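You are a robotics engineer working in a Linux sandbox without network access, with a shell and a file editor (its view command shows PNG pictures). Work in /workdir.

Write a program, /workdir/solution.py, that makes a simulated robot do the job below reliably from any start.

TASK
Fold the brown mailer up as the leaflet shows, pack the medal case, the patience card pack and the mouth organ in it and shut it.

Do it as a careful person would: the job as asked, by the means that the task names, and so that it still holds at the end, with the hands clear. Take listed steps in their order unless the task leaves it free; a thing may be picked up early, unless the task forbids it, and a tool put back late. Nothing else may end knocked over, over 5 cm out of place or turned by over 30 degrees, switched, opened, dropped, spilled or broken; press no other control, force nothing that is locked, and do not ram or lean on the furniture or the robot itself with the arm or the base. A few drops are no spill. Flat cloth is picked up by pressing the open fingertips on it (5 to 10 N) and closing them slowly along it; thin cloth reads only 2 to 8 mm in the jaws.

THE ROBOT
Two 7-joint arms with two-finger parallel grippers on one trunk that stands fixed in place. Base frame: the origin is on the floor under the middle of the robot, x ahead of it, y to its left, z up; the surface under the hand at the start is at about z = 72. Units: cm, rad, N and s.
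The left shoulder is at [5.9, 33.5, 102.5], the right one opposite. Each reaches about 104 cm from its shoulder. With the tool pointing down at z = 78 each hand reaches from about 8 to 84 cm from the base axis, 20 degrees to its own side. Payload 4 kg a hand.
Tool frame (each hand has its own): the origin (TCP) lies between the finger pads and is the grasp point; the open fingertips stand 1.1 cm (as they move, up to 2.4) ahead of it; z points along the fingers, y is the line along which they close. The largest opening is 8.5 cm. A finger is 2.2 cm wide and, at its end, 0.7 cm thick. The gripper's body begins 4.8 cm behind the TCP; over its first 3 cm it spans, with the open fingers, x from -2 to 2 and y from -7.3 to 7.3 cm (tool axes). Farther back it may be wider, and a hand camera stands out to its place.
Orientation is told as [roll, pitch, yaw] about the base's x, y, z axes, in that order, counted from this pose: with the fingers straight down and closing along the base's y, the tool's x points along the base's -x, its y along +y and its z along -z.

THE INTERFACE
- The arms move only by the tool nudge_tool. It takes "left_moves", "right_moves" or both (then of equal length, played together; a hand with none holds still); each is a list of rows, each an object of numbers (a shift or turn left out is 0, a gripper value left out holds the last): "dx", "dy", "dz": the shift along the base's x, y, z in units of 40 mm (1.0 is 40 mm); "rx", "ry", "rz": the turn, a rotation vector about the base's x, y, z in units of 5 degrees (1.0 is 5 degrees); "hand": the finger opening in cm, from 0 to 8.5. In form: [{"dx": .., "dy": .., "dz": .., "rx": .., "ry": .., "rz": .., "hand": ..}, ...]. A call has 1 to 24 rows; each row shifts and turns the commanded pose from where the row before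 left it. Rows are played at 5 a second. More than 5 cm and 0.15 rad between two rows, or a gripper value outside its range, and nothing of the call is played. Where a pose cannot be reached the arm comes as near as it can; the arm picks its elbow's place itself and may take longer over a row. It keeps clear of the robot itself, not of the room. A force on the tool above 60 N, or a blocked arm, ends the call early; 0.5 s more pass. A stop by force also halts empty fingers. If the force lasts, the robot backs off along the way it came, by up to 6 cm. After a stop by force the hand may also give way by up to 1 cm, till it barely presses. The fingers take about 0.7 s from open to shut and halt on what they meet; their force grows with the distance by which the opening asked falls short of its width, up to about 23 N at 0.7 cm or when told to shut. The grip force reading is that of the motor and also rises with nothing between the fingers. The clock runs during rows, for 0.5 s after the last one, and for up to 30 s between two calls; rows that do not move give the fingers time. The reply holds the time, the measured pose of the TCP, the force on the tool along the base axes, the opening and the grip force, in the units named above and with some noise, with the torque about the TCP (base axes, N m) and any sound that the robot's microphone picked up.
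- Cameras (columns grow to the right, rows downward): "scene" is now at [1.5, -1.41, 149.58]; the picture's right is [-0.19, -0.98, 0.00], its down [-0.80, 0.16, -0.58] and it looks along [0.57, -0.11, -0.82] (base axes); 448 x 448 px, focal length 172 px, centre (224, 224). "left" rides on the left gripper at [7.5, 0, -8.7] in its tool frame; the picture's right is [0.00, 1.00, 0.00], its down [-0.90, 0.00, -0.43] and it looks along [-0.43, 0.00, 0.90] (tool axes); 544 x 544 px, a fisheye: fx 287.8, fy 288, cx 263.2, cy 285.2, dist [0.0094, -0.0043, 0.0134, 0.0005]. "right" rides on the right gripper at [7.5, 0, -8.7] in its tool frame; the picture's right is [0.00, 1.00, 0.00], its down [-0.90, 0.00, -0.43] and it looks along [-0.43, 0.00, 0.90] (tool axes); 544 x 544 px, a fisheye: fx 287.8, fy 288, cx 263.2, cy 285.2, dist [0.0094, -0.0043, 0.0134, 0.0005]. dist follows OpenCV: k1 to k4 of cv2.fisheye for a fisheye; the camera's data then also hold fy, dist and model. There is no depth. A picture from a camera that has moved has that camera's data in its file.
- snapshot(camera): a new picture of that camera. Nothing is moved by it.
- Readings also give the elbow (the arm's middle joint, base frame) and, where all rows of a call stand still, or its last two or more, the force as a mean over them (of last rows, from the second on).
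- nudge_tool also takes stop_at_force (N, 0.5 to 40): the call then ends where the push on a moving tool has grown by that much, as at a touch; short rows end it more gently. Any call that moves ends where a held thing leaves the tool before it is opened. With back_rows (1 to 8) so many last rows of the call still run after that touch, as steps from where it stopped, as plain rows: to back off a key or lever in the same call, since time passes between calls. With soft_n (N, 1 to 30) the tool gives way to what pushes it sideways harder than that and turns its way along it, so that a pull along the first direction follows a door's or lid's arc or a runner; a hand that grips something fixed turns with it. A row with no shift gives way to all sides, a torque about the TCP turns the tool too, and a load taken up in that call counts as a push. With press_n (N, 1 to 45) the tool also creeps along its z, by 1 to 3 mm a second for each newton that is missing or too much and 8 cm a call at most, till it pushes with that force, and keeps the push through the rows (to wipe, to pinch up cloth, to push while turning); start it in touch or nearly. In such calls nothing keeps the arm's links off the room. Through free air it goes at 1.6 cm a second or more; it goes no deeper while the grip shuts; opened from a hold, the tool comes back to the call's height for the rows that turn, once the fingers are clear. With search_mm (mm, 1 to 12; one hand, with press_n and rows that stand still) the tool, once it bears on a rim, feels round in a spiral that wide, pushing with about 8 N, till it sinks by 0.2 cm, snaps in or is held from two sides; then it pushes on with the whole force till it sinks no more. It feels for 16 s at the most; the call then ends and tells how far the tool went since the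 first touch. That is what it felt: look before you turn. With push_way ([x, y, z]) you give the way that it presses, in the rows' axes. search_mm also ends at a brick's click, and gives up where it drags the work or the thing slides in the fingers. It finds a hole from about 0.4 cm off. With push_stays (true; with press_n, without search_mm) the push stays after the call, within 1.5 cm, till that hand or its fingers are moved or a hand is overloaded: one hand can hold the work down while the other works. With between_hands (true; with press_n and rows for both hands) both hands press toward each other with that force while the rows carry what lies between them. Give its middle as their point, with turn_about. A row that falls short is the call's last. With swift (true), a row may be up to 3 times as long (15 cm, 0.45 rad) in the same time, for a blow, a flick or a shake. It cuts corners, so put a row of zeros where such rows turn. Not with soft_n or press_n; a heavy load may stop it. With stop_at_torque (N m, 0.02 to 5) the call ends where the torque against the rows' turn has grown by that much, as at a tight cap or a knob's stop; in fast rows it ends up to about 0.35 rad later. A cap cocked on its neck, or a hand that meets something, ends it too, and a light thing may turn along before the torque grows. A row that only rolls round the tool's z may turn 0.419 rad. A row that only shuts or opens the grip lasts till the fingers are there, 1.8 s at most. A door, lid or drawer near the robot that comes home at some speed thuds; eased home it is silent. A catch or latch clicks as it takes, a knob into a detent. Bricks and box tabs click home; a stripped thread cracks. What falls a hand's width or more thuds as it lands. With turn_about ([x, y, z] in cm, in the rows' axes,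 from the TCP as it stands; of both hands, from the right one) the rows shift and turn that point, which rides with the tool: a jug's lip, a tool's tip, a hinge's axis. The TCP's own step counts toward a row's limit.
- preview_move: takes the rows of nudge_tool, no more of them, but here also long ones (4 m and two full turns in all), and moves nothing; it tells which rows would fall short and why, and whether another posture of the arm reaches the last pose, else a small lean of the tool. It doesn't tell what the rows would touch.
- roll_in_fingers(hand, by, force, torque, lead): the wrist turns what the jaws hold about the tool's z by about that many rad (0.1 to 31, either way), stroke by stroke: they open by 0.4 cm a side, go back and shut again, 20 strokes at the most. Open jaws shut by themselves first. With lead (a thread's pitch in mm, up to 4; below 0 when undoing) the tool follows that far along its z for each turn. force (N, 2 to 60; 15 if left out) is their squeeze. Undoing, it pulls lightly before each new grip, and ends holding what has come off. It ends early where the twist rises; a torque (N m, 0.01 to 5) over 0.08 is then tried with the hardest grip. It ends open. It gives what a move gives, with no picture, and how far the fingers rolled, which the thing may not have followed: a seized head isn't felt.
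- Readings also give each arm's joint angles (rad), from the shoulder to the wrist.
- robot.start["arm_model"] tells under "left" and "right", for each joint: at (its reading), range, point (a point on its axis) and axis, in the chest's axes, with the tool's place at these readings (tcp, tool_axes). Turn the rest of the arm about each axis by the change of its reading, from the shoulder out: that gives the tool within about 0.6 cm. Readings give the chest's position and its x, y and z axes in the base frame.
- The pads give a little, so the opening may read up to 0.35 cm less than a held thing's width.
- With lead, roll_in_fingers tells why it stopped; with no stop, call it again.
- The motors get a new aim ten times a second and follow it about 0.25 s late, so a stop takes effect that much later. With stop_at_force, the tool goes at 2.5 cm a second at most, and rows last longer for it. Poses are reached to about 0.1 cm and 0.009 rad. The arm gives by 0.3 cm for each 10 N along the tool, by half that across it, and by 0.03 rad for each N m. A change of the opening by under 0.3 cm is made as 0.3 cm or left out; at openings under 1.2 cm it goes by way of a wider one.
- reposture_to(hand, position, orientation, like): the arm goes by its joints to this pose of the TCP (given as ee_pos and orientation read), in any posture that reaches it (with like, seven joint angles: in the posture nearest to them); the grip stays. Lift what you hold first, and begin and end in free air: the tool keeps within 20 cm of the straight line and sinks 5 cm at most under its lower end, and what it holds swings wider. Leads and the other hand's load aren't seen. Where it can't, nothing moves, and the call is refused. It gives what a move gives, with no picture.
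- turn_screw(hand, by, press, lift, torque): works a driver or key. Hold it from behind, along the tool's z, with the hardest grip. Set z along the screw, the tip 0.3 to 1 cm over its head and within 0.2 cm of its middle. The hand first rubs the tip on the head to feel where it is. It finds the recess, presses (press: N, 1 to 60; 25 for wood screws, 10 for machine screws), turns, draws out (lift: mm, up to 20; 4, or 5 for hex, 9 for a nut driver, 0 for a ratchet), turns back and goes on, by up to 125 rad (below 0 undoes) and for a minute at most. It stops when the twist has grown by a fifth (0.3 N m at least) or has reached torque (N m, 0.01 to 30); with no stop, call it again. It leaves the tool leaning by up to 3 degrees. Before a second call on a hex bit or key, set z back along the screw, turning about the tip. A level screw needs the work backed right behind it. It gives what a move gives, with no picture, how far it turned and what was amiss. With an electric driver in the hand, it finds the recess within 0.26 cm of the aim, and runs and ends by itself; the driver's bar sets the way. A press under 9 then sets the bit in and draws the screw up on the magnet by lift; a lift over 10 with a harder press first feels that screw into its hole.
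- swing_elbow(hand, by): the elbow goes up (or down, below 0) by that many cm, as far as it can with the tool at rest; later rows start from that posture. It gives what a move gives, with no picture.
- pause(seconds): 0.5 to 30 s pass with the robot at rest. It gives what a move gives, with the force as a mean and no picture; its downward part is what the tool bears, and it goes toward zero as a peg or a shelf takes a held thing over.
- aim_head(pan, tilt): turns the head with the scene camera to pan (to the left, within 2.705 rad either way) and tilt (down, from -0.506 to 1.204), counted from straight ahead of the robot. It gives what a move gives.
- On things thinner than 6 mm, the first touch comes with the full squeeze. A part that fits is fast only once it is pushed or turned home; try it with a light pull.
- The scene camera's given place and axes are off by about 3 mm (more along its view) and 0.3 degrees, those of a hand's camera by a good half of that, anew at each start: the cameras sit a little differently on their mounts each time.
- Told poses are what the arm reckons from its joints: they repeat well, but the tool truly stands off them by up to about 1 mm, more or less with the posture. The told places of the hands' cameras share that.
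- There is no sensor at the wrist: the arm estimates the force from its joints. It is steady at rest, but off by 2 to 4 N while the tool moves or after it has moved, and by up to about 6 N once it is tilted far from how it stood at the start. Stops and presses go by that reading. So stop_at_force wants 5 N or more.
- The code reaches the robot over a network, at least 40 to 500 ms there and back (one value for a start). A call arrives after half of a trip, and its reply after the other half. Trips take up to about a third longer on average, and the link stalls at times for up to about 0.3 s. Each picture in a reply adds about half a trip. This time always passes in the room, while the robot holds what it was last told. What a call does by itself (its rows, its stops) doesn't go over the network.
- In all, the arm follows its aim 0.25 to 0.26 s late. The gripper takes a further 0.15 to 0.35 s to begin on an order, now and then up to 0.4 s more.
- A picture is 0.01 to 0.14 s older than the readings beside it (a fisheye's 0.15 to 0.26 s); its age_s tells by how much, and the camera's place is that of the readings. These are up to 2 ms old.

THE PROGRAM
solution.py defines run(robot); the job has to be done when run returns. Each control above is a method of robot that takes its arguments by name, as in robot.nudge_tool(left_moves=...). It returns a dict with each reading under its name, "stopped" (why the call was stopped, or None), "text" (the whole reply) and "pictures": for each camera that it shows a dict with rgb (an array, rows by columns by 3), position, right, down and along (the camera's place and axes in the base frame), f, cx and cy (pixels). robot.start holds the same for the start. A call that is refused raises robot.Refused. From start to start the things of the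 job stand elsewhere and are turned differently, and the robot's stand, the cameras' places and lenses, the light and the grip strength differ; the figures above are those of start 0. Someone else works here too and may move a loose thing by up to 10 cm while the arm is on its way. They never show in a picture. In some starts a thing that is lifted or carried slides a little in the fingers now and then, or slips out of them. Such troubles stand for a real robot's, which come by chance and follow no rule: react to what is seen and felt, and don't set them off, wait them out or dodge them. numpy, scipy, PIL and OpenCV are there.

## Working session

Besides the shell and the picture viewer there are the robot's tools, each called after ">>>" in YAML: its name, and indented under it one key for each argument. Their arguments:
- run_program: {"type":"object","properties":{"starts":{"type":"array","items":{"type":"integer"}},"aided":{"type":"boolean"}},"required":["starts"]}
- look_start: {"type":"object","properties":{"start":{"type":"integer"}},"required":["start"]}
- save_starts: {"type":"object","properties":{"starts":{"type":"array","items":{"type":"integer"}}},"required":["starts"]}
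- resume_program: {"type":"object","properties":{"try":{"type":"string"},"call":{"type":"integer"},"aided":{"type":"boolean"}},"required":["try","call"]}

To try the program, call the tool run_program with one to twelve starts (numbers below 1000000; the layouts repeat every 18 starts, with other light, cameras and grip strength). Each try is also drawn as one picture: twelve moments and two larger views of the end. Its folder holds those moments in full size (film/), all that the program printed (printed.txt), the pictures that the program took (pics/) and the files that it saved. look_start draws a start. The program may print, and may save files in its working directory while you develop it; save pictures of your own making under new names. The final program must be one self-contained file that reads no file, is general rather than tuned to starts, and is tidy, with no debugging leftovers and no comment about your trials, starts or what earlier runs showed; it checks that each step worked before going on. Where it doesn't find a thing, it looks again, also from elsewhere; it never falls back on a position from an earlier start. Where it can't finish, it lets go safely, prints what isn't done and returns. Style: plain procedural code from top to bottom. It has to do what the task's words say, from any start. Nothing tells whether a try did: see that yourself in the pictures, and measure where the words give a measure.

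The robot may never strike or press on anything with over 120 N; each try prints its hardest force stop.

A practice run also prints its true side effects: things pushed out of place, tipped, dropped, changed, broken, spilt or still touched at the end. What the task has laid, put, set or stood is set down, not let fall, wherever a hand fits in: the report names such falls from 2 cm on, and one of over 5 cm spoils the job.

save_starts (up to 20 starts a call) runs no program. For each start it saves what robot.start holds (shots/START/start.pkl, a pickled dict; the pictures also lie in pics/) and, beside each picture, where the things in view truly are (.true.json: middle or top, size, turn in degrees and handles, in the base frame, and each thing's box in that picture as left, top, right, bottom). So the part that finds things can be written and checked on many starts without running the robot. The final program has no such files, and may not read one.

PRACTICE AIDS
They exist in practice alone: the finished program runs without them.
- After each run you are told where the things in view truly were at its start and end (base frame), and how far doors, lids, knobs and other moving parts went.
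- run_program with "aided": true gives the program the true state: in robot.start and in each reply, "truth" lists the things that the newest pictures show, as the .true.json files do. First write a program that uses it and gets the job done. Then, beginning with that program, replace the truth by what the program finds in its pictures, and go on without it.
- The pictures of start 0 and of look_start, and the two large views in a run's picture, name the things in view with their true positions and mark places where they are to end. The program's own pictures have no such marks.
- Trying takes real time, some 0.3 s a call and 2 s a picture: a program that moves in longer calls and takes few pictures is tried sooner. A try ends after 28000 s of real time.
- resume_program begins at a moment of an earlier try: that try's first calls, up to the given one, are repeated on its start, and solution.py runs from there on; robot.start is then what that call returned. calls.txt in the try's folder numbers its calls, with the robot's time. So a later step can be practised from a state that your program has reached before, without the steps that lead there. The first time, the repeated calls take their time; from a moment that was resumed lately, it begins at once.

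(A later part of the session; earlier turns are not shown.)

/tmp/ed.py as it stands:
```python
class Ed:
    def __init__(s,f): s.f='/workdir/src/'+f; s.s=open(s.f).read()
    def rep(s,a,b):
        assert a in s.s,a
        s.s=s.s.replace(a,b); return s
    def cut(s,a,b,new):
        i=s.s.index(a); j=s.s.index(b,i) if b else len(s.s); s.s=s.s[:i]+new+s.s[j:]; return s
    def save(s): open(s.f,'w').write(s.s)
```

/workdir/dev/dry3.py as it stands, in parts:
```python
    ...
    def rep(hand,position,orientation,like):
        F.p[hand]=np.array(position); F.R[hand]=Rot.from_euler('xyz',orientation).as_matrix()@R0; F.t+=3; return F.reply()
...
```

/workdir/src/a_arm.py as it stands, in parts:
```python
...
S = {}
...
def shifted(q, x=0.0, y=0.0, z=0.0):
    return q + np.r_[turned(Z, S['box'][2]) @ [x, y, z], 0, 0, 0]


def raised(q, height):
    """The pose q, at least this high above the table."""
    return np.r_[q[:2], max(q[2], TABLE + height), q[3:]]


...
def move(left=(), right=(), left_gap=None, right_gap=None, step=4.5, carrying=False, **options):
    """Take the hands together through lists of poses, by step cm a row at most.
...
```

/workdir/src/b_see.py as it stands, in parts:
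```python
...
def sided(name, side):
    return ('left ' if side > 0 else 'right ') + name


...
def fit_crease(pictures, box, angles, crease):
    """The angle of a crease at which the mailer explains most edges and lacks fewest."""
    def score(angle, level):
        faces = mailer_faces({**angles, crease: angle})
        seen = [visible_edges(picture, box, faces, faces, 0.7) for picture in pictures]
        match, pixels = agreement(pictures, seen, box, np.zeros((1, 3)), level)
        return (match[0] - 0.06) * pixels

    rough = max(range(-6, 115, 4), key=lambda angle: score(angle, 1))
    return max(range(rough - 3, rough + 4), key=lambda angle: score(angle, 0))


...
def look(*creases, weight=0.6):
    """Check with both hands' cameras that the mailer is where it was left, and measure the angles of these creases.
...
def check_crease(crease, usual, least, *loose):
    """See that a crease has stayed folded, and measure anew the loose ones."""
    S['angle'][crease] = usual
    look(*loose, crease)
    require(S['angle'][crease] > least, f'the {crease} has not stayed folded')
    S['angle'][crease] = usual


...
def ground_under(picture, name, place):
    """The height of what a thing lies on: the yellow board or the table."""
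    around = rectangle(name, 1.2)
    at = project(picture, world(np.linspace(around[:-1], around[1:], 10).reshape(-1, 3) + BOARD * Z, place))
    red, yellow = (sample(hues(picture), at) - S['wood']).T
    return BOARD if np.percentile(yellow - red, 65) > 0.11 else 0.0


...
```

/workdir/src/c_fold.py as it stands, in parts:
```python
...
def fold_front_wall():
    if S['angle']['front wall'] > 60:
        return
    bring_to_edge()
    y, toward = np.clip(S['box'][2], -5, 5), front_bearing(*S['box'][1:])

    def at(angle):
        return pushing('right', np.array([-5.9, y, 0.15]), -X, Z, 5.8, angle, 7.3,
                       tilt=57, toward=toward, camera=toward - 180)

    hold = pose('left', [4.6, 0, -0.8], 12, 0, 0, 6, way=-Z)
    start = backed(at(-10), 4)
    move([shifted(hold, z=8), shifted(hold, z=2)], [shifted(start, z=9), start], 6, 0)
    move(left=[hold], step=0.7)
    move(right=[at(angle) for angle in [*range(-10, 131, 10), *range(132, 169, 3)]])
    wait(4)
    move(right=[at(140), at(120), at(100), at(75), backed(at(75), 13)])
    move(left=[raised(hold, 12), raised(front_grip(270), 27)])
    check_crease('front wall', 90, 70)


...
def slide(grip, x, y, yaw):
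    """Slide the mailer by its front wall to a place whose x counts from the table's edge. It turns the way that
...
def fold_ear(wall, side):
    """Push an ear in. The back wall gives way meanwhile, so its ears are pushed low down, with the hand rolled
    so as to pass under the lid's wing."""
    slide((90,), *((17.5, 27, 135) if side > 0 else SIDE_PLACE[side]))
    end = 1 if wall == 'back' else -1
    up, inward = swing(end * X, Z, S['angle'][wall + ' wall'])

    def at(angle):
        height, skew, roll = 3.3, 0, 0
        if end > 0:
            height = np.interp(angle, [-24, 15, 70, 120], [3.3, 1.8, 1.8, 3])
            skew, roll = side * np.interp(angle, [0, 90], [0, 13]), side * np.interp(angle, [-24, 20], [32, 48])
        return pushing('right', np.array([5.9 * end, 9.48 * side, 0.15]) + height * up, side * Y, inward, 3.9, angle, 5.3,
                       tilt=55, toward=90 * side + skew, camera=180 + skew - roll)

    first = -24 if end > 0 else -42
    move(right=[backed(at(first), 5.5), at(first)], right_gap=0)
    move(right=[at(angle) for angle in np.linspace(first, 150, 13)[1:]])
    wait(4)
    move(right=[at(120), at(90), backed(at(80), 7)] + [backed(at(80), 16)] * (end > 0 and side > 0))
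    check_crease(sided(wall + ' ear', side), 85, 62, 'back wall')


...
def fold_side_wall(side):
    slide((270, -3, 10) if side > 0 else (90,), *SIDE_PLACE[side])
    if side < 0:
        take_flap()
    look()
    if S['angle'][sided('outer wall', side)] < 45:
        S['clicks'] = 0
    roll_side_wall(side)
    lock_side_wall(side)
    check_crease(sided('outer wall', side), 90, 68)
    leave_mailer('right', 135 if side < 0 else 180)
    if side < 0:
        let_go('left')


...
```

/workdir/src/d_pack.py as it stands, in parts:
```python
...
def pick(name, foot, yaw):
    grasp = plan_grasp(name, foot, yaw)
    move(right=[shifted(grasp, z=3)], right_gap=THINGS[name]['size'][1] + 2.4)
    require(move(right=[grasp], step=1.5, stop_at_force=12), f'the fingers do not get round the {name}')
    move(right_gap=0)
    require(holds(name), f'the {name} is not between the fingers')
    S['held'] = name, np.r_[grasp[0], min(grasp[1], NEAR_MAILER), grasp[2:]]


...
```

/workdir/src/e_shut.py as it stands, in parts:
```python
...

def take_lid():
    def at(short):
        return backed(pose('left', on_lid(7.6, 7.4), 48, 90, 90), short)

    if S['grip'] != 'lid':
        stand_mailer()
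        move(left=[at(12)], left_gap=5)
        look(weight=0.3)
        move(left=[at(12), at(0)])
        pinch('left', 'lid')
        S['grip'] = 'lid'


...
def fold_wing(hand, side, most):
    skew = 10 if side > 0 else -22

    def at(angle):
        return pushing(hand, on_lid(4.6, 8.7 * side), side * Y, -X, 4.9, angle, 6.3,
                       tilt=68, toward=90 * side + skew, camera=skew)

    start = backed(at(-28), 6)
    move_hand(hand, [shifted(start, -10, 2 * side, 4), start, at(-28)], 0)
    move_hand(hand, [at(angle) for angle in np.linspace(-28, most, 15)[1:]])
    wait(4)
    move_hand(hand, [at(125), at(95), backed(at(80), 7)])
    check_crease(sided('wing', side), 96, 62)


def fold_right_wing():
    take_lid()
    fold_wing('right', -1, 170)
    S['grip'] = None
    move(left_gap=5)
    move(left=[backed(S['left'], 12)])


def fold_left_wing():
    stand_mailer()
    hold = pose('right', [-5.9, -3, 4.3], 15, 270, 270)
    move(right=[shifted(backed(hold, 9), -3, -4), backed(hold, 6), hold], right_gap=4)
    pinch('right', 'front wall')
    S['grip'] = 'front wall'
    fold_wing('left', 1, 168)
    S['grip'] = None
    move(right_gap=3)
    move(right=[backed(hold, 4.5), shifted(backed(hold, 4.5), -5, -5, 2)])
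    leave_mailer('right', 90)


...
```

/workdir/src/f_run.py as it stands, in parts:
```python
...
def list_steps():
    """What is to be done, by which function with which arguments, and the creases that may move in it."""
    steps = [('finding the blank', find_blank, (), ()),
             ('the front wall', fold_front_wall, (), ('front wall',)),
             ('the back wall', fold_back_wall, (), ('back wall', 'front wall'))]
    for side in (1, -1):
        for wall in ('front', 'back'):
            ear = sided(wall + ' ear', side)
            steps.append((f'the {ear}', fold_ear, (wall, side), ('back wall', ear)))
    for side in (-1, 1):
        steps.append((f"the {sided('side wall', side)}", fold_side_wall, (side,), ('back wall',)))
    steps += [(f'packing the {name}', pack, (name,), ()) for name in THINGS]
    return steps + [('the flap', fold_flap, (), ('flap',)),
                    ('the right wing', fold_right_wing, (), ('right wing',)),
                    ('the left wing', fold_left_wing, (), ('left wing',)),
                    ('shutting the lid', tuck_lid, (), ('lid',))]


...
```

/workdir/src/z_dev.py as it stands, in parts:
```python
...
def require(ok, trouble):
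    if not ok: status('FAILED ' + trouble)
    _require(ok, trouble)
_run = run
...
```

```bash
cd /workdir; cat > /tmp/e5.py <<'E'
exec(open('/tmp/ed.py').read())
e=Ed('b_see.py')
e.rep('''    """The angle of a crease at which the mailer explains most edges and lacks fewest."""''','''    """The angle of a crease at which the mailer explains most edges and lacks fewest. In doubt it is the expected one."""''')
e.rep("key=lambda angle: score(angle, 1))","key=lambda angle: score(angle, 1) + 12 * (abs(angle - angles[crease]) < 12))")
e.rep('''    """The height of what a thing lies on: the yellow board or the table."""''','''    """The height of the yellow board if a thing lies well on it, or else that of the table."""''')
e.rep("np.percentile(yellow - red, 65) > 0.11","np.mean(yellow - red > 0.11) > 0.7")
e.save()
e=Ed('c_fold.py')
e.rep("""    slide((90,), *((17.5, 27, 135) if""","""    ear = sided(wall + ' ear', side)
    if S['angle'][ear] > 75:
        return
    slide((90,), *((17.5, 27, 135) if""")
e.rep("check_crease(sided(wall + ' ear', side), 85, 62, 'back wall')","check_crease(ear, 85, 62, 'back wall')")
e.rep("    if S['angle']['front wall'] > 60:","    if S['angle']['front wall'] > 75:")
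e.rep("    check_crease(sided('outer wall', side), 90, 68)\n","    look()\n")
e.save()
e=Ed('d_pack.py')
e.rep("""    require(move(right=[grasp], step=1.5, stop_at_force=12), f'the fingers do not get round the {name}')
""","""    if not move(right=[grasp], step=1.5, stop_at_force=12):
        move(right=[shifted(S['right'], z=0.4)])
""")
e.save()
e=Ed('e_shut.py')
e.rep("""    take_lid()
    move(right=[raised(S['right'], 30)""","""    if S['angle']['flap'] > 60:
        return
    take_lid()
    move(right=[raised(S['right'], 30)""")
e.rep("side), 96, 62)","side), 96, 50)")
e.rep("def fold_right_wing():\n","def fold_right_wing():\n    if S['angle']['right wing'] > 88:\n        return\n")
e.rep("def fold_left_wing():\n","def fold_left_wing():\n    if S['angle']['left wing'] > 88:\n        return\n")
e.save()
E
python3 /tmp/e5.py; python3 dev/dry3.py 10 2>&1 | tail -1; ./mk <<'E'
_run(robot)
E
```

```text
The mailer is folded, packed and shut.
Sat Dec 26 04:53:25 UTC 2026
```

>>> run_program:
  starts: [25,26,19,31,32,33,34,35,36,37,38,39]
  aided: true

```text
start 25: the program ran to its end; ended at 621 s after 319 calls; force stops 0; side effects: none; picture: runs/064_start25/film.png
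truly, at the start (base frame, cm): brown mailer middle [57.0, 36.0, 72.1], turned -100.0 degrees; medal case middle [65.7, -0.3, 74.0], turned 3.0 degrees; brown mailer inside top [57.4, 35.9, 72.3], turned -100.0 degrees; patience card pack middle [66.5, -10.1, 74.0], turned -11.0 degrees; mouth organ middle [65.9, -19.6, 74.1], turned 5.0 degrees; brown mailer front wall middle [47.6, 37.7, 72.1], turned to 0.0 degrees (shut 90.0, open 0.0); brown mailer right outer wall middle [54.5, 22.7, 72.1], turned to -0.0 degrees (shut 90.0, open 0.0); brown mailer back wall middle [66.4, 34.2, 72.1], turned to -0.0 degrees (shut 90.0, open 0.0); brown mailer right front ear middle [45.5, 25.7, 72.1], turned to -0.0 degrees (shut 90.0, open 0.0); brown mailer right back ear middle [64.0, 22.3, 72.1], turned to 0.0 degrees (shut 90.0, open 0.0); yellow job board middle [66.0, -10.1, 72.6], turned -1.0 degrees; brown mailer right wall top middle [53.8, 18.8, 72.1], turned to 0.0 degrees (shut 90.0, open 0.0); brown mailer left outer wall middle [59.5, 49.2, 72.1], turned to -0.0 degrees (shut 90.0, open 0.0); brown mailer left front ear middle [50.0, 49.6, 72.1], turned to -0.0 degrees (shut 90.0, open 0.0); brown mailer left back ear middle [68.5, 46.2, 72.1], turned to 0.0 degrees (shut 90.0, open 0.0); brown mailer right inner wall middle [53.1, 14.9, 72.1], turned to 0.0 degrees (shut 90.0, open 0.0)
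truly, at the end (base frame, cm): brown mailer left wall top middle [48.7, 29.5, 79.5], turned to 87.4 degrees (shut 90.0, open 0.0); brown mailer left outer wall middle [48.7, 29.8, 75.8], turned to 89.6 degrees (shut 90.0, open 0.0); brown mailer left lid wing middle [48.8, 28.5, 76.6], turned to 92.6 degrees (shut 90.0, open 0.0); brown mailer lid middle [48.8, 19.9, 79.3], turned to 90.4 degrees (shut 90.0, open 0.0); brown mailer front wall middle [42.8, 19.9, 75.8], turned to 89.2 degrees (shut 90.0, open 0.0); brown mailer right wall top middle [48.8, 10.4, 79.5], turned to 85.5 degrees (shut 90.0, open 0.0); brown mailer right inner wall middle [48.8, 10.8, 75.9], turned to 93.9 degrees (shut 90.0, open 0.0); brown mailer right outer wall middle [48.8, 10.1, 75.8], turned to 89.6 degrees (shut 90.0, open 0.0); yellow job board middle [66.0, -10.1, 72.6], turned -1.0 degrees
truly, parts that move: brown mailer front wall turns from 90 (shut) to 0 (open) degrees: 0 at the start, 0 to 158.1 on the way, 89.2 at the end; brown mailer right outer wall turns from 90 (shut) to 0 (open) degrees: -0 at the start, -0 to 90 on the way, 89.6 at the end; brown mailer back wall turns from 90 (shut) to 0 (open) degrees: -0 at the start, -0 to 134.3 on the way, 91 at the end; brown mailer right front ear turns from 90 (shut) to 0 (open) degrees: -0 at the start, -67.4 to 148 on the way, 89.5 at the end; brown mailer right back ear turns from 90 (shut) to 0 (open) degrees: 0 at the start, -0.2 to 144.7 on the way, 89.5 at the end; brown mailer right wall top turns from 90 (shut) to 0 (open) degrees: 0 at the start, 0 to 98.9 on the way, 85.5 at the end; brown mailer left outer wall turns from 90 (shut) to 0 (open) degrees: -0 at the start, -0.1 to 90.1 on the way, 89.6 at the end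; brown mailer left front ear turns from 90 (shut) to 0 (open) degrees: -0 at the start, -67.4 to 147.6 on the way, 89.5 at the end

start 26: the program ran to its end; ended at 616 s after 306 calls; force stops 0; side effects: none; picture: runs/064_start26/film.png
truly, at the start (base frame, cm): brown mailer middle [52.2, 16.7, 72.1], turned -113.0 degrees; medal case middle [55.5, -25.0, 74.0], turned 106.0 degrees; brown mailer inside top [52.5, 16.5, 72.3], turned -113.0 degrees; patience card pack middle [64.9, -22.1, 74.0], turned 92.0 degrees; mouth organ middle [74.3, -20.6, 74.1], turned 108.0 degrees; brown mailer front wall middle [43.4, 20.4, 72.1], turned to 0.0 degrees (shut 90.0, open 0.0); brown mailer back wall middle [60.9, 12.9, 72.1], turned to -0.0 degrees (shut 90.0, open 0.0); brown mailer left outer wall middle [57.5, 29.1, 72.1], turned to -0.0 degrees (shut 90.0, open 0.0); brown mailer left front ear middle [48.3, 31.5, 72.1], turned to -0.0 degrees (shut 90.0, open 0.0); brown mailer right outer wall middle [46.8, 4.2, 72.1], turned to -0.0 degrees (shut 90.0, open 0.0); brown mailer left back ear middle [65.6, 24.1, 72.1], turned to 0.0 degrees (shut 90.0, open 0.0); brown mailer right front ear middle [38.7, 9.2, 72.1], turned to -0.0 degrees (shut 90.0, open 0.0); brown mailer left wall top middle [59.1, 32.7, 72.1], turned to 0.0 degrees (shut 90.0, open 0.0); brown mailer right back ear middle [56.0, 1.8, 72.1], turned to 0.0 degrees (shut 90.0, open 0.0); brown mailer right wall top middle [45.2, 0.6, 72.1], turned to 0.0 degrees (shut 90.0, open 0.0); brown mailer left inner wall middle [60.6, 36.3, 72.1], turned to 0.0 degrees (shut 90.0, open 0.0)
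truly, at the end (base frame, cm): brown mailer left wall top middle [49.0, 29.5, 79.5], turned to 89.9 degrees (shut 90.0, open 0.0); brown mailer left outer wall middle [49.0, 29.8, 75.8], turned to 89.6 degrees (shut 90.0, open 0.0); brown mailer left lid wing middle [49.1, 28.5, 76.6], turned to 93.7 degrees (shut 90.0, open 0.0); brown mailer lid middle [49.0, 20.0, 79.3], turned to 90.7 degrees (shut 90.0, open 0.0); brown mailer front wall middle [43.0, 20.0, 75.8], turned to 89.3 degrees (shut 90.0, open 0.0); brown mailer right wall top middle [48.9, 10.4, 79.4], turned to 91.3 degrees (shut 90.0, open 0.0); brown mailer right inner wall middle [48.9, 10.8, 75.8], turned to 88.1 degrees (shut 90.0, open 0.0); brown mailer right outer wall middle [48.9, 10.1, 75.8], turned to 89.6 degrees (shut 90.0, open 0.0); yellow job board middle [65.0, -22.6, 72.6], turned 102.0 degrees
truly, parts that move: brown mailer front wall turns from 90 (shut) to 0 (open) degrees: 0 at the start, 0 to 156.8 on the way, 89.3 at the end; brown mailer back wall turns from 90 (shut) to 0 (open) degrees: -0 at the start, -0 to 134.5 on the way, 91 at the end; brown mailer left outer wall turns from 90 (shut) to 0 (open) degrees: -0 at the start, -0.1 to 90.3 on the way, 89.6 at the end; brown mailer left front ear turns from 90 (shut) to 0 (open) degrees: -0 at the start, -63.5 to 143.2 on the way, 89.5 at the end; brown mailer right outer wall turns from 90 (shut) to 0 (open) degrees: -0 at the start, -0 to 90.3 on the way, 89.6 at the end; brown mailer left back ear turns from 90 (shut) to 0 (open) degrees: 0 at the start, -0.5 to 143.8 on the way, 89.5 at the end; brown mailer right front ear turns from 90 (shut) to 0 (open) degrees: -0 at the start, -63.5 to 148.3 on the way, 89.5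 at the end; brown mailer left wall top turns from 90 (shut) to 0 (open) degrees: 0 at the start, 0 to 99 on the way, 89.9 at the end

start 19: the program ran to its end; ended at 688 s after 287 calls; force stops 0; side effects: none; picture: runs/064_start19/film.png
truly, at the start (base frame, cm): brown mailer middle [60.1, 22.2, 72.1], turned -80.0 degrees; medal case middle [70.7, -26.1, 74.0], turned -113.0 degrees; brown mailer inside top [60.5, 22.2, 72.3], turned -80.0 degrees; patience card pack middle [61.6, -22.4, 74.0], turned -127.0 degrees; mouth organ middle [53.4, -17.6, 74.1], turned -111.0 degrees; brown mailer front wall middle [50.7, 20.5, 72.1], turned to 0.0 degrees (shut 90.0, open 0.0); brown mailer right front ear middle [52.9, 8.6, 72.1], turned to -0.0 degrees (shut 90.0, open 0.0); brown mailer left front ear middle [48.7, 32.5, 72.1], turned to -0.0 degrees (shut 90.0, open 0.0); brown mailer right outer wall middle [62.4, 8.9, 72.1], turned to -0.0 degrees (shut 90.0, open 0.0); brown mailer left outer wall middle [57.7, 35.5, 72.1], turned to -0.0 degrees (shut 90.0, open 0.0); yellow job board middle [61.8, -21.9, 72.6], turned -117.0 degrees; brown mailer right wall top middle [63.1, 5.0, 72.1], turned to 0.0 degrees (shut 90.0, open 0.0); brown mailer back wall middle [69.5, 23.9, 72.1], turned to -0.0 degrees (shut 90.0, open 0.0); brown mailer left wall top middle [57.0, 39.4, 72.1], turned to 0.0 degrees (shut 90.0, open 0.0); brown mailer right back ear middle [71.5, 11.9, 72.1], turned to 0.0 degrees (shut 90.0, open 0.0); brown mailer right inner wall middle [63.8, 1.1, 72.1], turned to 0.0 degrees (shut 90.0, open 0.0)
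truly, at the end (base frame, cm): brown mailer middle [49.3, 20.0, 72.1], turned -90.0 degrees; brown mailer left wall top middle [49.3, 29.6, 79.5], turned to 88.8 degrees (shut 90.0, open 0.0); brown mailer left outer wall middle [49.3, 29.9, 75.8], turned to 89.6 degrees (shut 90.0, open 0.0); brown mailer lid middle [49.3, 20.0, 79.2], turned to 91.3 degrees (shut 90.0, open 0.0); brown mailer front wall middle [43.3, 20.1, 75.8], turned to 89.3 degrees (shut 90.0, open 0.0); brown mailer back wall middle [55.1, 20.0, 75.8], turned to 91.0 degrees (shut 90.0, open 0.0); brown mailer right wall top middle [49.2, 10.5, 79.5], turned to 88.7 degrees (shut 90.0, open 0.0); brown mailer right inner wall middle [49.2, 10.9, 75.9], turned to 90.8 degrees (shut 90.0, open 0.0); brown mailer right outer wall middle [49.2, 10.2, 75.8], turned to 89.6 degrees (shut 90.0, open 0.0); yellow job board middle [61.8, -21.9, 72.6], turned -117.0 degrees
truly, parts that move: brown mailer front wall turns from 90 (shut) to 0 (open) degrees: 0 at the start, 0 to 158 on the way, 89.3 at the end; brown mailer right front ear turns from 90 (shut) to 0 (open) degrees: -0 at the start, -67.2 to 147.6 on the way, 89.5 at the end; brown mailer left front ear turns from 90 (shut) to 0 (open) degrees: -0 at the start, -67.2 to 145.3 on the way, 89.5 at the end; brown mailer right outer wall turns from 90 (shut) to 0 (open) degrees: -0 at the start, -0 to 90.2 on the way, 89.6 at the end; brown mailer left outer wall turns from 90 (shut) to 0 (open) degrees: -0 at the start, -0.1 to 90.1 on the way, 89.6 at the end; brown mailer right wall top turns from 90 (shut) to 0 (open) degrees: 0 at the start, 0 to 99.1 on the way, 88.7 at the end; brown mailer back wall turns from 90 (shut) to 0 (open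) degrees: -0 at the start, -0 to 134.5 on the way, 91 at the end; brown mailer left wall top turns from 90 (shut) to 0 (open) degrees: 0 at the start, 0 to 98.9 on the way, 88.8 at the end

start 31: the program ran to its end; ended at 610 s after 280 calls; force stops 0; side effects: none; picture: runs/064_start31/film.png
truly, at the start (base frame, cm): brown mailer middle [62.0, 27.9, 72.1], turned -90.0 degrees; medal case middle [68.6, -22.4, 74.0], turned -147.0 degrees; brown mailer inside top [62.4, 27.9, 72.3], turned -90.0 degrees; patience card pack middle [63.1, -14.2, 74.0], turned -161.0 degrees; mouth organ middle [59.0, -5.7, 74.1], turned -145.0 degrees; brown mailer front wall middle [52.5, 27.9, 72.1], turned to 0.0 degrees (shut 90.0, open 0.0); brown mailer left front ear middle [52.6, 40.1, 72.1], turned to -0.0 degrees (shut 90.0, open 0.0); brown mailer left outer wall middle [62.1, 41.4, 72.1], turned to -0.0 degrees (shut 90.0, open 0.0); brown mailer right front ear middle [52.6, 15.8, 72.1], turned to -0.0 degrees (shut 90.0, open 0.0); brown mailer back wall middle [71.6, 27.9, 72.1], turned to -0.0 degrees (shut 90.0, open 0.0); brown mailer right outer wall middle [62.0, 14.4, 72.1], turned to -0.0 degrees (shut 90.0, open 0.0); brown mailer left wall top middle [62.1, 45.4, 72.1], turned to 0.0 degrees (shut 90.0, open 0.0); brown mailer left back ear middle [71.5, 40.0, 72.1], turned to 0.0 degrees (shut 90.0, open 0.0); brown mailer right wall top middle [62.0, 10.4, 72.1], turned to 0.0 degrees (shut 90.0, open 0.0); yellow job board middle [63.6, -14.0, 72.6], turned -151.0 degrees; brown mailer left inner wall middle [62.1, 49.3, 72.1], turned to 0.0 degrees (shut 90.0, open 0.0)
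truly, at the end (base frame, cm): brown mailer left wall top middle [48.7, 29.6, 79.5], turned to 87.2 degrees (shut 90.0, open 0.0); brown mailer left outer wall middle [48.7, 29.9, 75.8], turned to 89.6 degrees (shut 90.0, open 0.0); brown mailer lid middle [48.8, 20.1, 79.2], turned to 91.3 degrees (shut 90.0, open 0.0); brown mailer front wall middle [42.8, 20.0, 75.8], turned to 89.2 degrees (shut 90.0, open 0.0); brown mailer back wall middle [54.6, 20.1, 75.8], turned to 91.0 degrees (shut 90.0, open 0.0); brown mailer right wall top middle [48.8, 10.5, 79.5], turned to 85.8 degrees (shut 90.0, open 0.0); brown mailer right inner wall middle [48.8, 10.9, 75.9], turned to 93.6 degrees (shut 90.0, open 0.0); brown mailer right outer wall middle [48.8, 10.2, 75.8], turned to 89.6 degrees (shut 90.0, open 0.0); yellow job board middle [63.6, -14.0, 72.6], turned -151.0 degrees
truly, parts that move: brown mailer front wall turns from 90 (shut) to 0 (open) degrees: 0 at the start, 0 to 156.9 on the way, 89.2 at the end; brown mailer left front ear turns from 90 (shut) to 0 (open) degrees: -0 at the start, -63.9 to 146.1 on the way, 89.5 at the end; brown mailer left outer wall turns from 90 (shut) to 0 (open) degrees: -0 at the start, -0.1 to 90 on the way, 89.6 at the end; brown mailer right front ear turns from 90 (shut) to 0 (open) degrees: -0 at the start, -63.9 to 146.3 on the way, 89.5 at the end; brown mailer back wall turns from 90 (shut) to 0 (open) degrees: -0 at the start, -0 to 134.5 on the way, 91 at the end; brown mailer right outer wall turns from 90 (shut) to 0 (open) degrees: -0 at the start, -0 to 90 on the way, 89.6 at the end; brown mailer left wall top turns from 90 (shut) to 0 (open) degrees: 0 at the start, 0 to 98.2 on the way, 87.2 at the end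; brown mailer left back ear turns from 90 (shut) to 0 (open) degrees: 0 at the start, -0.5 to 141.6 on the way, 89.5 at the end

start 32: the program ran to its end; ended at 764 s after 315 calls; force stops 0; side effects: none; picture: runs/064_start32/film.png
truly, at the start (base frame, cm): brown mailer middle [56.9, 26.2, 72.1], turned -122.0 degrees; medal case middle [73.8, -26.5, 74.0], turned -91.0 degrees; brown mailer inside top [57.2, 26.0, 72.3], turned -122.0 degrees; patience card pack middle [64.0, -26.5, 74.0], turned -105.0 degrees; mouth organ middle [54.5, -25.1, 74.1], turned -89.0 degrees; brown mailer right outer wall middle [49.7, 14.8, 72.1], turned to -0.0 degrees (shut 90.0, open 0.0); brown mailer right front ear middle [42.4, 21.0, 72.1], turned to -0.0 degrees (shut 90.0, open 0.0); brown mailer right wall top middle [47.5, 11.4, 72.1], turned to 0.0 degrees (shut 90.0, open 0.0); brown mailer front wall middle [48.9, 31.3, 72.1], turned to 0.0 degrees (shut 90.0, open 0.0); brown mailer right back ear middle [58.3, 10.9, 72.1], turned to 0.0 degrees (shut 90.0, open 0.0); brown mailer right inner wall middle [45.4, 8.1, 72.1], turned to 0.0 degrees (shut 90.0, open 0.0); brown mailer back wall middle [65.0, 21.1, 72.1], turned to -0.0 degrees (shut 90.0, open 0.0); brown mailer right lid wing middle [66.7, 6.4, 72.1], turned to 0.0 degrees (shut 90.0, open 0.0); brown mailer left front ear middle [55.5, 41.5, 72.1], turned to -0.0 degrees (shut 90.0, open 0.0); brown mailer left outer wall middle [64.2, 37.6, 72.1], turned to -0.0 degrees (shut 90.0, open 0.0); brown mailer lid middle [72.9, 16.0, 72.1], turned to -0.0 degrees (shut 90.0, open 0.0)
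truly, at the end (base frame, cm): brown mailer left wall top middle [49.0, 29.5, 79.5], turned to 90.2 degrees (shut 90.0, open 0.0); brown mailer left outer wall middle [49.0, 29.9, 75.8], turned to 89.6 degrees (shut 90.0, open 0.0); brown mailer left lid wing middle [49.1, 28.4, 76.5], turned to 95.7 degrees (shut 90.0, open 0.0); brown mailer lid middle [49.2, 20.0, 79.2], turned to 91.3 degrees (shut 90.0, open 0.0); brown mailer front wall middle [43.2, 19.9, 75.8], turned to 89.3 degrees (shut 90.0, open 0.0); brown mailer back wall middle [55.0, 20.1, 75.8], turned to 91.0 degrees (shut 90.0, open 0.0); brown mailer right wall top middle [49.3, 10.5, 79.5], turned to 87.0 degrees (shut 90.0, open 0.0); brown mailer right inner wall middle [49.3, 10.9, 75.9], turned to 92.5 degrees (shut 90.0, open 0.0); brown mailer right outer wall middle [49.4, 10.2, 75.8], turned to 89.6 degrees (shut 90.0, open 0.0); yellow job board middle [65.3, -25.6, 72.6], turned -96.0 degrees
truly, parts that move: brown mailer right outer wall turns from 90 (shut) to 0 (open) degrees: -0 at the start, -0 to 90.2 on the way, 89.6 at the end; brown mailer right front ear turns from 90 (shut) to 0 (open) degrees: -0 at the start, -63.6 to 146.6 on the way, 89.5 at the end; brown mailer right wall top turns from 90 (shut) to 0 (open) degrees: 0 at the start, 0 to 99.4 on the way, 87 at the end; brown mailer front wall turns from 90 (shut) to 0 (open) degrees: 0 at the start, 0 to 156.9 on the way, 89.3 at the end; brown mailer right back ear turns from 90 (shut) to 0 (open) degrees: 0 at the start, -0.2 to 145.1 on the way, 89.5 at the end; brown mailer right inner wall turns from 90 (shut) to 0 (open) degrees: 0 at the start, 0 to 108.2 on the way, 92.5 at the end; brown mailer back wall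 turns from 90 (shut) to 0 (open) degrees: -0 at the start, -0 to 134.3 on the way, 91 at the end; brown mailer right lid wing turns from 90 (shut) to 0 (open) degrees: 0 at the start, 0 to 168.9 on the way, 97.2 at the end

start 33: the program ran to its end; ended at 669 s after 322 calls; force stops 0; side effects: none; picture: runs/064_start33/film.png
truly, at the start (base frame, cm): brown mailer middle [60.6, 25.7, 72.1], turned -106.0 degrees; medal case middle [55.4, -21.7, 74.0], turned 125.0 degrees; brown mailer inside top [61.0, 25.6, 72.3], turned -106.0 degrees; patience card pack middle [63.3, -15.9, 74.0], turned 111.0 degrees; mouth organ middle [71.7, -11.4, 74.1], turned 127.0 degrees; yellow job board middle [63.6, -16.3, 72.6], turned 121.0 degrees; brown mailer right inner wall middle [54.9, 5.1, 72.1], turned to 0.0 degrees (shut 90.0, open 0.0); brown mailer front wall middle [51.5, 28.3, 72.1], turned to 0.0 degrees (shut 90.0, open 0.0); brown mailer right front ear middle [48.3, 16.6, 72.1], turned to -0.0 degrees (shut 90.0, open 0.0); brown mailer right wall top middle [55.9, 8.9, 72.1], turned to 0.0 degrees (shut 90.0, open 0.0); brown mailer left front ear middle [54.8, 40.0, 72.1], turned to -0.0 degrees (shut 90.0, open 0.0); brown mailer right outer wall middle [57.0, 12.7, 72.1], turned to -0.0 degrees (shut 90.0, open 0.0); brown mailer left outer wall middle [64.3, 38.7, 72.1], turned to -0.0 degrees (shut 90.0, open 0.0); brown mailer right back ear middle [66.4, 11.5, 72.1], turned to 0.0 degrees (shut 90.0, open 0.0); brown mailer left wall top middle [65.4, 42.6, 72.1], turned to 0.0 degrees (shut 90.0, open 0.0); brown mailer back wall middle [69.8, 23.2, 72.1], turned to -0.0 degrees (shut 90.0, open 0.0)
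truly, at the end (base frame, cm): brown mailer left wall top middle [48.3, 29.6, 79.5], turned to 89.3 degrees (shut 90.0, open 0.0); brown mailer left outer wall middle [48.3, 30.0, 75.8], turned to 89.6 degrees (shut 90.0, open 0.0); brown mailer left lid wing middle [48.5, 28.6, 76.5], turned to 93.6 degrees (shut 90.0, open 0.0); brown mailer lid middle [48.6, 20.1, 79.3], turned to 90.9 degrees (shut 90.0, open 0.0); brown mailer front wall middle [42.6, 20.0, 75.8], turned to 89.3 degrees (shut 90.0, open 0.0); brown mailer right wall top middle [48.8, 10.6, 79.5], turned to 86.2 degrees (shut 90.0, open 0.0); brown mailer right inner wall middle [48.8, 11.0, 75.9], turned to 93.2 degrees (shut 90.0, open 0.0); brown mailer right outer wall middle [48.8, 10.3, 75.8], turned to 89.6 degrees (shut 90.0, open 0.0); yellow job board middle [63.6, -16.3, 72.6], turned 121.0 degrees
truly, parts that move: brown mailer right inner wall turns from 90 (shut) to 0 (open) degrees: 0 at the start, 0 to 110 on the way, 93.2 at the end; brown mailer front wall turns from 90 (shut) to 0 (open) degrees: 0 at the start, 0 to 155 on the way, 89.3 at the end; brown mailer right front ear turns from 90 (shut) to 0 (open) degrees: -0 at the start, -57.4 to 146.7 on the way, 89.5 at the end; brown mailer right wall top turns from 90 (shut) to 0 (open) degrees: 0 at the start, 0 to 98.8 on the way, 86.2 at the end; brown mailer left front ear turns from 90 (shut) to 0 (open) degrees: -0 at the start, -57.4 to 148.1 on the way, 89.5 at the end; brown mailer right outer wall turns from 90 (shut) to 0 (open) degrees: -0 at the start, -0 to 90 on the way, 89.6 at the end; brown mailer left outer wall turns from 90 (shut) to 0 (open) degrees: -0 at the start, -0.1 to 90 on the way, 89.6 at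 the end; brown mailer right back ear turns from 90 (shut) to 0 (open) degrees: 0 at the start, -0.3 to 147.1 on the way, 89.5 at the end

start 34: the program ran to its end; ended at 645 s after 313 calls; force stops 0; side effects: none; picture: runs/064_start34/film.png
truly, at the start (base frame, cm): brown mailer middle [62.6, 30.6, 72.1], turned -43.0 degrees; medal case middle [74.5, -9.0, 74.0], turned -104.0 degrees; brown mailer inside top [62.9, 30.8, 72.3], turned -43.0 degrees; patience card pack middle [64.9, -6.8, 74.0], turned -118.0 degrees; mouth organ middle [56.0, -3.4, 74.1], turned -102.0 degrees; brown mailer left front ear middle [47.3, 32.1, 72.1], turned to -0.0 degrees (shut 90.0, open 0.0); brown mailer left outer wall middle [52.8, 39.8, 72.1], turned to -0.0 degrees (shut 90.0, open 0.0); brown mailer front wall middle [56.0, 23.6, 72.1], turned to 0.0 degrees (shut 90.0, open 0.0); brown mailer left wall top middle [49.9, 42.6, 72.1], turned to 0.0 degrees (shut 90.0, open 0.0); brown mailer left inner wall middle [47.0, 45.3, 72.1], turned to 0.0 degrees (shut 90.0, open 0.0); brown mailer left back ear middle [60.2, 45.7, 72.1], turned to 0.0 degrees (shut 90.0, open 0.0); brown mailer back wall middle [69.2, 37.5, 72.1], turned to -0.0 degrees (shut 90.0, open 0.0); brown mailer right front ear middle [64.9, 15.4, 72.1], turned to -0.0 degrees (shut 90.0, open 0.0); brown mailer right outer wall middle [72.4, 21.3, 72.1], turned to -0.0 degrees (shut 90.0, open 0.0); brown mailer left lid wing middle [67.3, 52.2, 72.1], turned to 0.0 degrees (shut 90.0, open 0.0); brown mailer right back ear middle [77.9, 29.0, 72.1], turned to 0.0 degrees (shut 90.0, open 0.0)
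truly, at the end (base frame, cm): brown mailer left wall top middle [48.8, 29.6, 79.5], turned to 87.2 degrees (shut 90.0, open 0.0); brown mailer left outer wall middle [48.8, 29.9, 75.8], turned to 89.6 degrees (shut 90.0, open 0.0); brown mailer left lid wing middle [49.0, 28.6, 76.5], turned to 93.7 degrees (shut 90.0, open 0.0); brown mailer lid middle [49.1, 20.1, 79.2], turned to 91.3 degrees (shut 90.0, open 0.0); brown mailer front wall middle [43.2, 19.9, 75.8], turned to 89.3 degrees (shut 90.0, open 0.0); brown mailer back wall middle [54.9, 20.3, 75.8], turned to 91.0 degrees (shut 90.0, open 0.0); brown mailer right wall top middle [49.4, 10.6, 79.5], turned to 85.4 degrees (shut 90.0, open 0.0); brown mailer right inner wall middle [49.4, 11.0, 75.9], turned to 94.0 degrees (shut 90.0, open 0.0); brown mailer right outer wall middle [49.4, 10.2, 75.8], turned to 89.6 degrees (shut 90.0, open 0.0); yellow job board middle [65.1, -6.3, 72.6], turned -108.0 degrees
truly, parts that move: brown mailer left front ear turns from 90 (shut) to 0 (open) degrees: -0 at the start, -67.4 to 146.9 on the way, 89.5 at the end; brown mailer left outer wall turns from 90 (shut) to 0 (open) degrees: -0 at the start, -0.1 to 90.1 on the way, 89.6 at the end; brown mailer front wall turns from 90 (shut) to 0 (open) degrees: 0 at the start, 0 to 158 on the way, 89.3 at the end; brown mailer left wall top turns from 90 (shut) to 0 (open) degrees: 0 at the start, 0 to 98.2 on the way, 87.2 at the end; brown mailer left inner wall turns from 90 (shut) to 0 (open) degrees: 0 at the start, 0 to 109.7 on the way, 92.2 at the end; brown mailer left back ear turns from 90 (shut) to 0 (open) degrees: 0 at the start, -0.3 to 143.3 on the way, 89.5 at the end; brown mailer back wall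 turns from 90 (shut) to 0 (open) degrees: -0 at the start, -0 to 134.3 on the way, 91 at the end; brown mailer right front ear turns from 90 (shut) to 0 (open) degrees: -0 at the start, -67.4 to 148.9 on the way, 89.5 at the end

start 35: the program ran to its end; ended at 608 s after 278 calls; force stops 0; side effects: none; picture: runs/064_start35/film.png
truly, at the start (base frame, cm): brown mailer middle [57.9, 20.6, 72.1], turned -71.0 degrees; medal case middle [74.9, -20.5, 74.0], turned -98.0 degrees; brown mailer inside top [58.3, 20.7, 72.3], turned -71.0 degrees; patience card pack middle [65.1, -19.4, 74.0], turned -112.0 degrees; mouth organ middle [55.9, -17.0, 74.1], turned -96.0 degrees; brown mailer left front ear middle [45.1, 29.1, 72.1], turned to -0.0 degrees (shut 90.0, open 0.0); brown mailer front wall middle [48.9, 17.5, 72.1], turned to 0.0 degrees (shut 90.0, open 0.0); brown mailer left outer wall middle [53.6, 33.3, 72.1], turned to -0.0 degrees (shut 90.0, open 0.0); brown mailer left wall top middle [52.4, 37.1, 72.1], turned to 0.0 degrees (shut 90.0, open 0.0); brown mailer left inner wall middle [51.1, 40.8, 72.1], turned to 0.0 degrees (shut 90.0, open 0.0); brown mailer left back ear middle [63.0, 35.1, 72.1], turned to 0.0 degrees (shut 90.0, open 0.0); brown mailer back wall middle [67.0, 23.6, 72.1], turned to -0.0 degrees (shut 90.0, open 0.0); brown mailer right front ear middle [52.9, 6.0, 72.1], turned to -0.0 degrees (shut 90.0, open 0.0); yellow job board middle [65.2, -18.9, 72.6], turned -102.0 degrees; brown mailer right outer wall middle [62.2, 7.8, 72.1], turned to -0.0 degrees (shut 90.0, open 0.0); brown mailer right inner wall middle [64.8, 0.3, 72.1], turned to 0.0 degrees (shut 90.0, open 0.0)
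truly, at the end (base frame, cm): brown mailer left wall top middle [49.0, 29.7, 79.5], turned to 89.2 degrees (shut 90.0, open 0.0); brown mailer left outer wall middle [49.0, 30.0, 75.8], turned to 89.6 degrees (shut 90.0, open 0.0); brown mailer left lid wing middle [49.1, 28.7, 76.5], turned to 93.8 degrees (shut 90.0, open 0.0); brown mailer lid middle [49.0, 20.2, 79.2], turned to 91.3 degrees (shut 90.0, open 0.0); brown mailer front wall middle [43.1, 20.2, 75.8], turned to 89.3 degrees (shut 90.0, open 0.0); brown mailer right wall top middle [49.0, 10.7, 79.5], turned to 87.4 degrees (shut 90.0, open 0.0); brown mailer right inner wall middle [49.0, 11.0, 75.9], turned to 92.1 degrees (shut 90.0, open 0.0); brown mailer right outer wall middle [49.0, 10.3, 75.8], turned to 89.6 degrees (shut 90.0, open 0.0); yellow job board middle [65.2, -18.9, 72.6], turned -102.0 degrees
truly, parts that move: brown mailer left front ear turns from 90 (shut) to 0 (open) degrees: -0 at the start, -68 to 147.4 on the way, 89.5 at the end; brown mailer front wall turns from 90 (shut) to 0 (open) degrees: 0 at the start, 0 to 158.2 on the way, 89.3 at the end; brown mailer left outer wall turns from 90 (shut) to 0 (open) degrees: -0 at the start, -0.1 to 90 on the way, 89.6 at the end; brown mailer left wall top turns from 90 (shut) to 0 (open) degrees: 0 at the start, 0 to 98.8 on the way, 89.2 at the end; brown mailer left inner wall turns from 90 (shut) to 0 (open) degrees: 0 at the start, 0 to 110.7 on the way, 90.2 at the end; brown mailer left back ear turns from 90 (shut) to 0 (open) degrees: 0 at the start, -0.4 to 140.4 on the way, 89.5 at the end; brown mailer back wall turns from 90 (shut) to 0 (open) degrees: -0 at the start, -0 to 134.4 on the way, 91 at the end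; brown mailer right front ear turns from 90 (shut) to 0 (open) degrees: -0 at the start, -68 to 148 on the way, 89.5 at the end

start 36: the program ran to its end; ended at 552 s after 279 calls; force stops 0; side effects: none; picture: runs/064_start36/film.png
truly, at the start (base frame, cm): brown mailer middle [55.8, 19.7, 72.1], turned -115.0 degrees; medal case middle [66.9, -11.5, 74.0], turned -7.0 degrees; brown mailer inside top [56.1, 19.5, 72.3], turned -115.0 degrees; patience card pack middle [65.9, -21.3, 74.0], turned -21.0 degrees; mouth organ middle [63.6, -30.5, 74.1], turned -5.0 degrees; yellow job board middle [65.4, -21.2, 72.6], turned -11.0 degrees; brown mailer front wall middle [47.1, 23.8, 72.1], turned to 0.0 degrees (shut 90.0, open 0.0); brown mailer right inner wall middle [46.6, 0.3, 72.1], turned to 0.0 degrees (shut 90.0, open 0.0); brown mailer right front ear middle [42.1, 12.7, 72.1], turned to -0.0 degrees (shut 90.0, open 0.0); brown mailer left front ear middle [52.4, 34.7, 72.1], turned to -0.0 degrees (shut 90.0, open 0.0); brown mailer right outer wall middle [50.0, 7.5, 72.1], turned to -0.0 degrees (shut 90.0, open 0.0); brown mailer right wall top middle [48.3, 3.9, 72.1], turned to 0.0 degrees (shut 90.0, open 0.0); brown mailer left outer wall middle [61.5, 31.9, 72.1], turned to -0.0 degrees (shut 90.0, open 0.0); brown mailer back wall middle [64.4, 15.6, 72.1], turned to -0.0 degrees (shut 90.0, open 0.0); brown mailer right back ear middle [59.1, 4.7, 72.1], turned to 0.0 degrees (shut 90.0, open 0.0); brown mailer left wall top middle [63.2, 35.5, 72.1], turned to 0.0 degrees (shut 90.0, open 0.0)
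truly, at the end (base frame, cm): brown mailer middle [48.8, 20.2, 72.1], turned -88.0 degrees; brown mailer left wall top middle [48.6, 29.8, 79.4], turned to 90.5 degrees (shut 90.0, open 0.0); brown mailer left outer wall middle [48.5, 30.1, 75.8], turned to 89.6 degrees (shut 90.0, open 0.0); brown mailer left lid wing middle [48.7, 28.7, 76.5], turned to 95.1 degrees (shut 90.0, open 0.0); brown mailer lid middle [48.8, 20.2, 79.2], turned to 91.3 degrees (shut 90.0, open 0.0); brown mailer front wall middle [42.9, 20.1, 75.8], turned to 89.3 degrees (shut 90.0, open 0.0); brown mailer back wall middle [54.6, 20.4, 75.8], turned to 91.0 degrees (shut 90.0, open 0.0); brown mailer right wall top middle [49.1, 10.7, 79.5], turned to 85.5 degrees (shut 90.0, open 0.0); brown mailer right inner wall middle [49.1, 11.1, 75.9], turned to 93.9 degrees (shut 90.0, open 0.0); brown mailer right outer wall middle [49.1, 10.4, 75.8], turned to 89.6 degrees (shut 90.0, open 0.0); yellow job board middle [65.4, -21.2, 72.6], turned -11.0 degrees
truly, parts that move: brown mailer front wall turns from 90 (shut) to 0 (open) degrees: 0 at the start, 0 to 157.3 on the way, 89.3 at the end; brown mailer right inner wall turns from 90 (shut) to 0 (open) degrees: 0 at the start, 0 to 110.2 on the way, 93.9 at the end; brown mailer right front ear turns from 90 (shut) to 0 (open) degrees: -0 at the start, -65 to 145.5 on the way, 89.5 at the end; brown mailer left front ear turns from 90 (shut) to 0 (open) degrees: -0 at the start, -65 to 146.9 on the way, 89.5 at the end; brown mailer right outer wall turns from 90 (shut) to 0 (open) degrees: -0 at the start, -0 to 90 on the way, 89.6 at the end; brown mailer right wall top turns from 90 (shut) to 0 (open) degrees: 0 at the start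, 0 to 99.1 on the way, 85.5 at the end; brown mailer left outer wall turns from 90 (shut) to 0 (open) degrees: -0 at the start, -0.1 to 90 on the way, 89.6 at the end; brown mailer back wall turns from 90 (shut) to 0 (open) degrees: -0 at the start, -0 to 134.3 on the way, 91 at the end

start 37: the program ran to its end; ended at 564 s after 286 calls; force stops 0; side effects: none; picture: runs/064_start37/film.png
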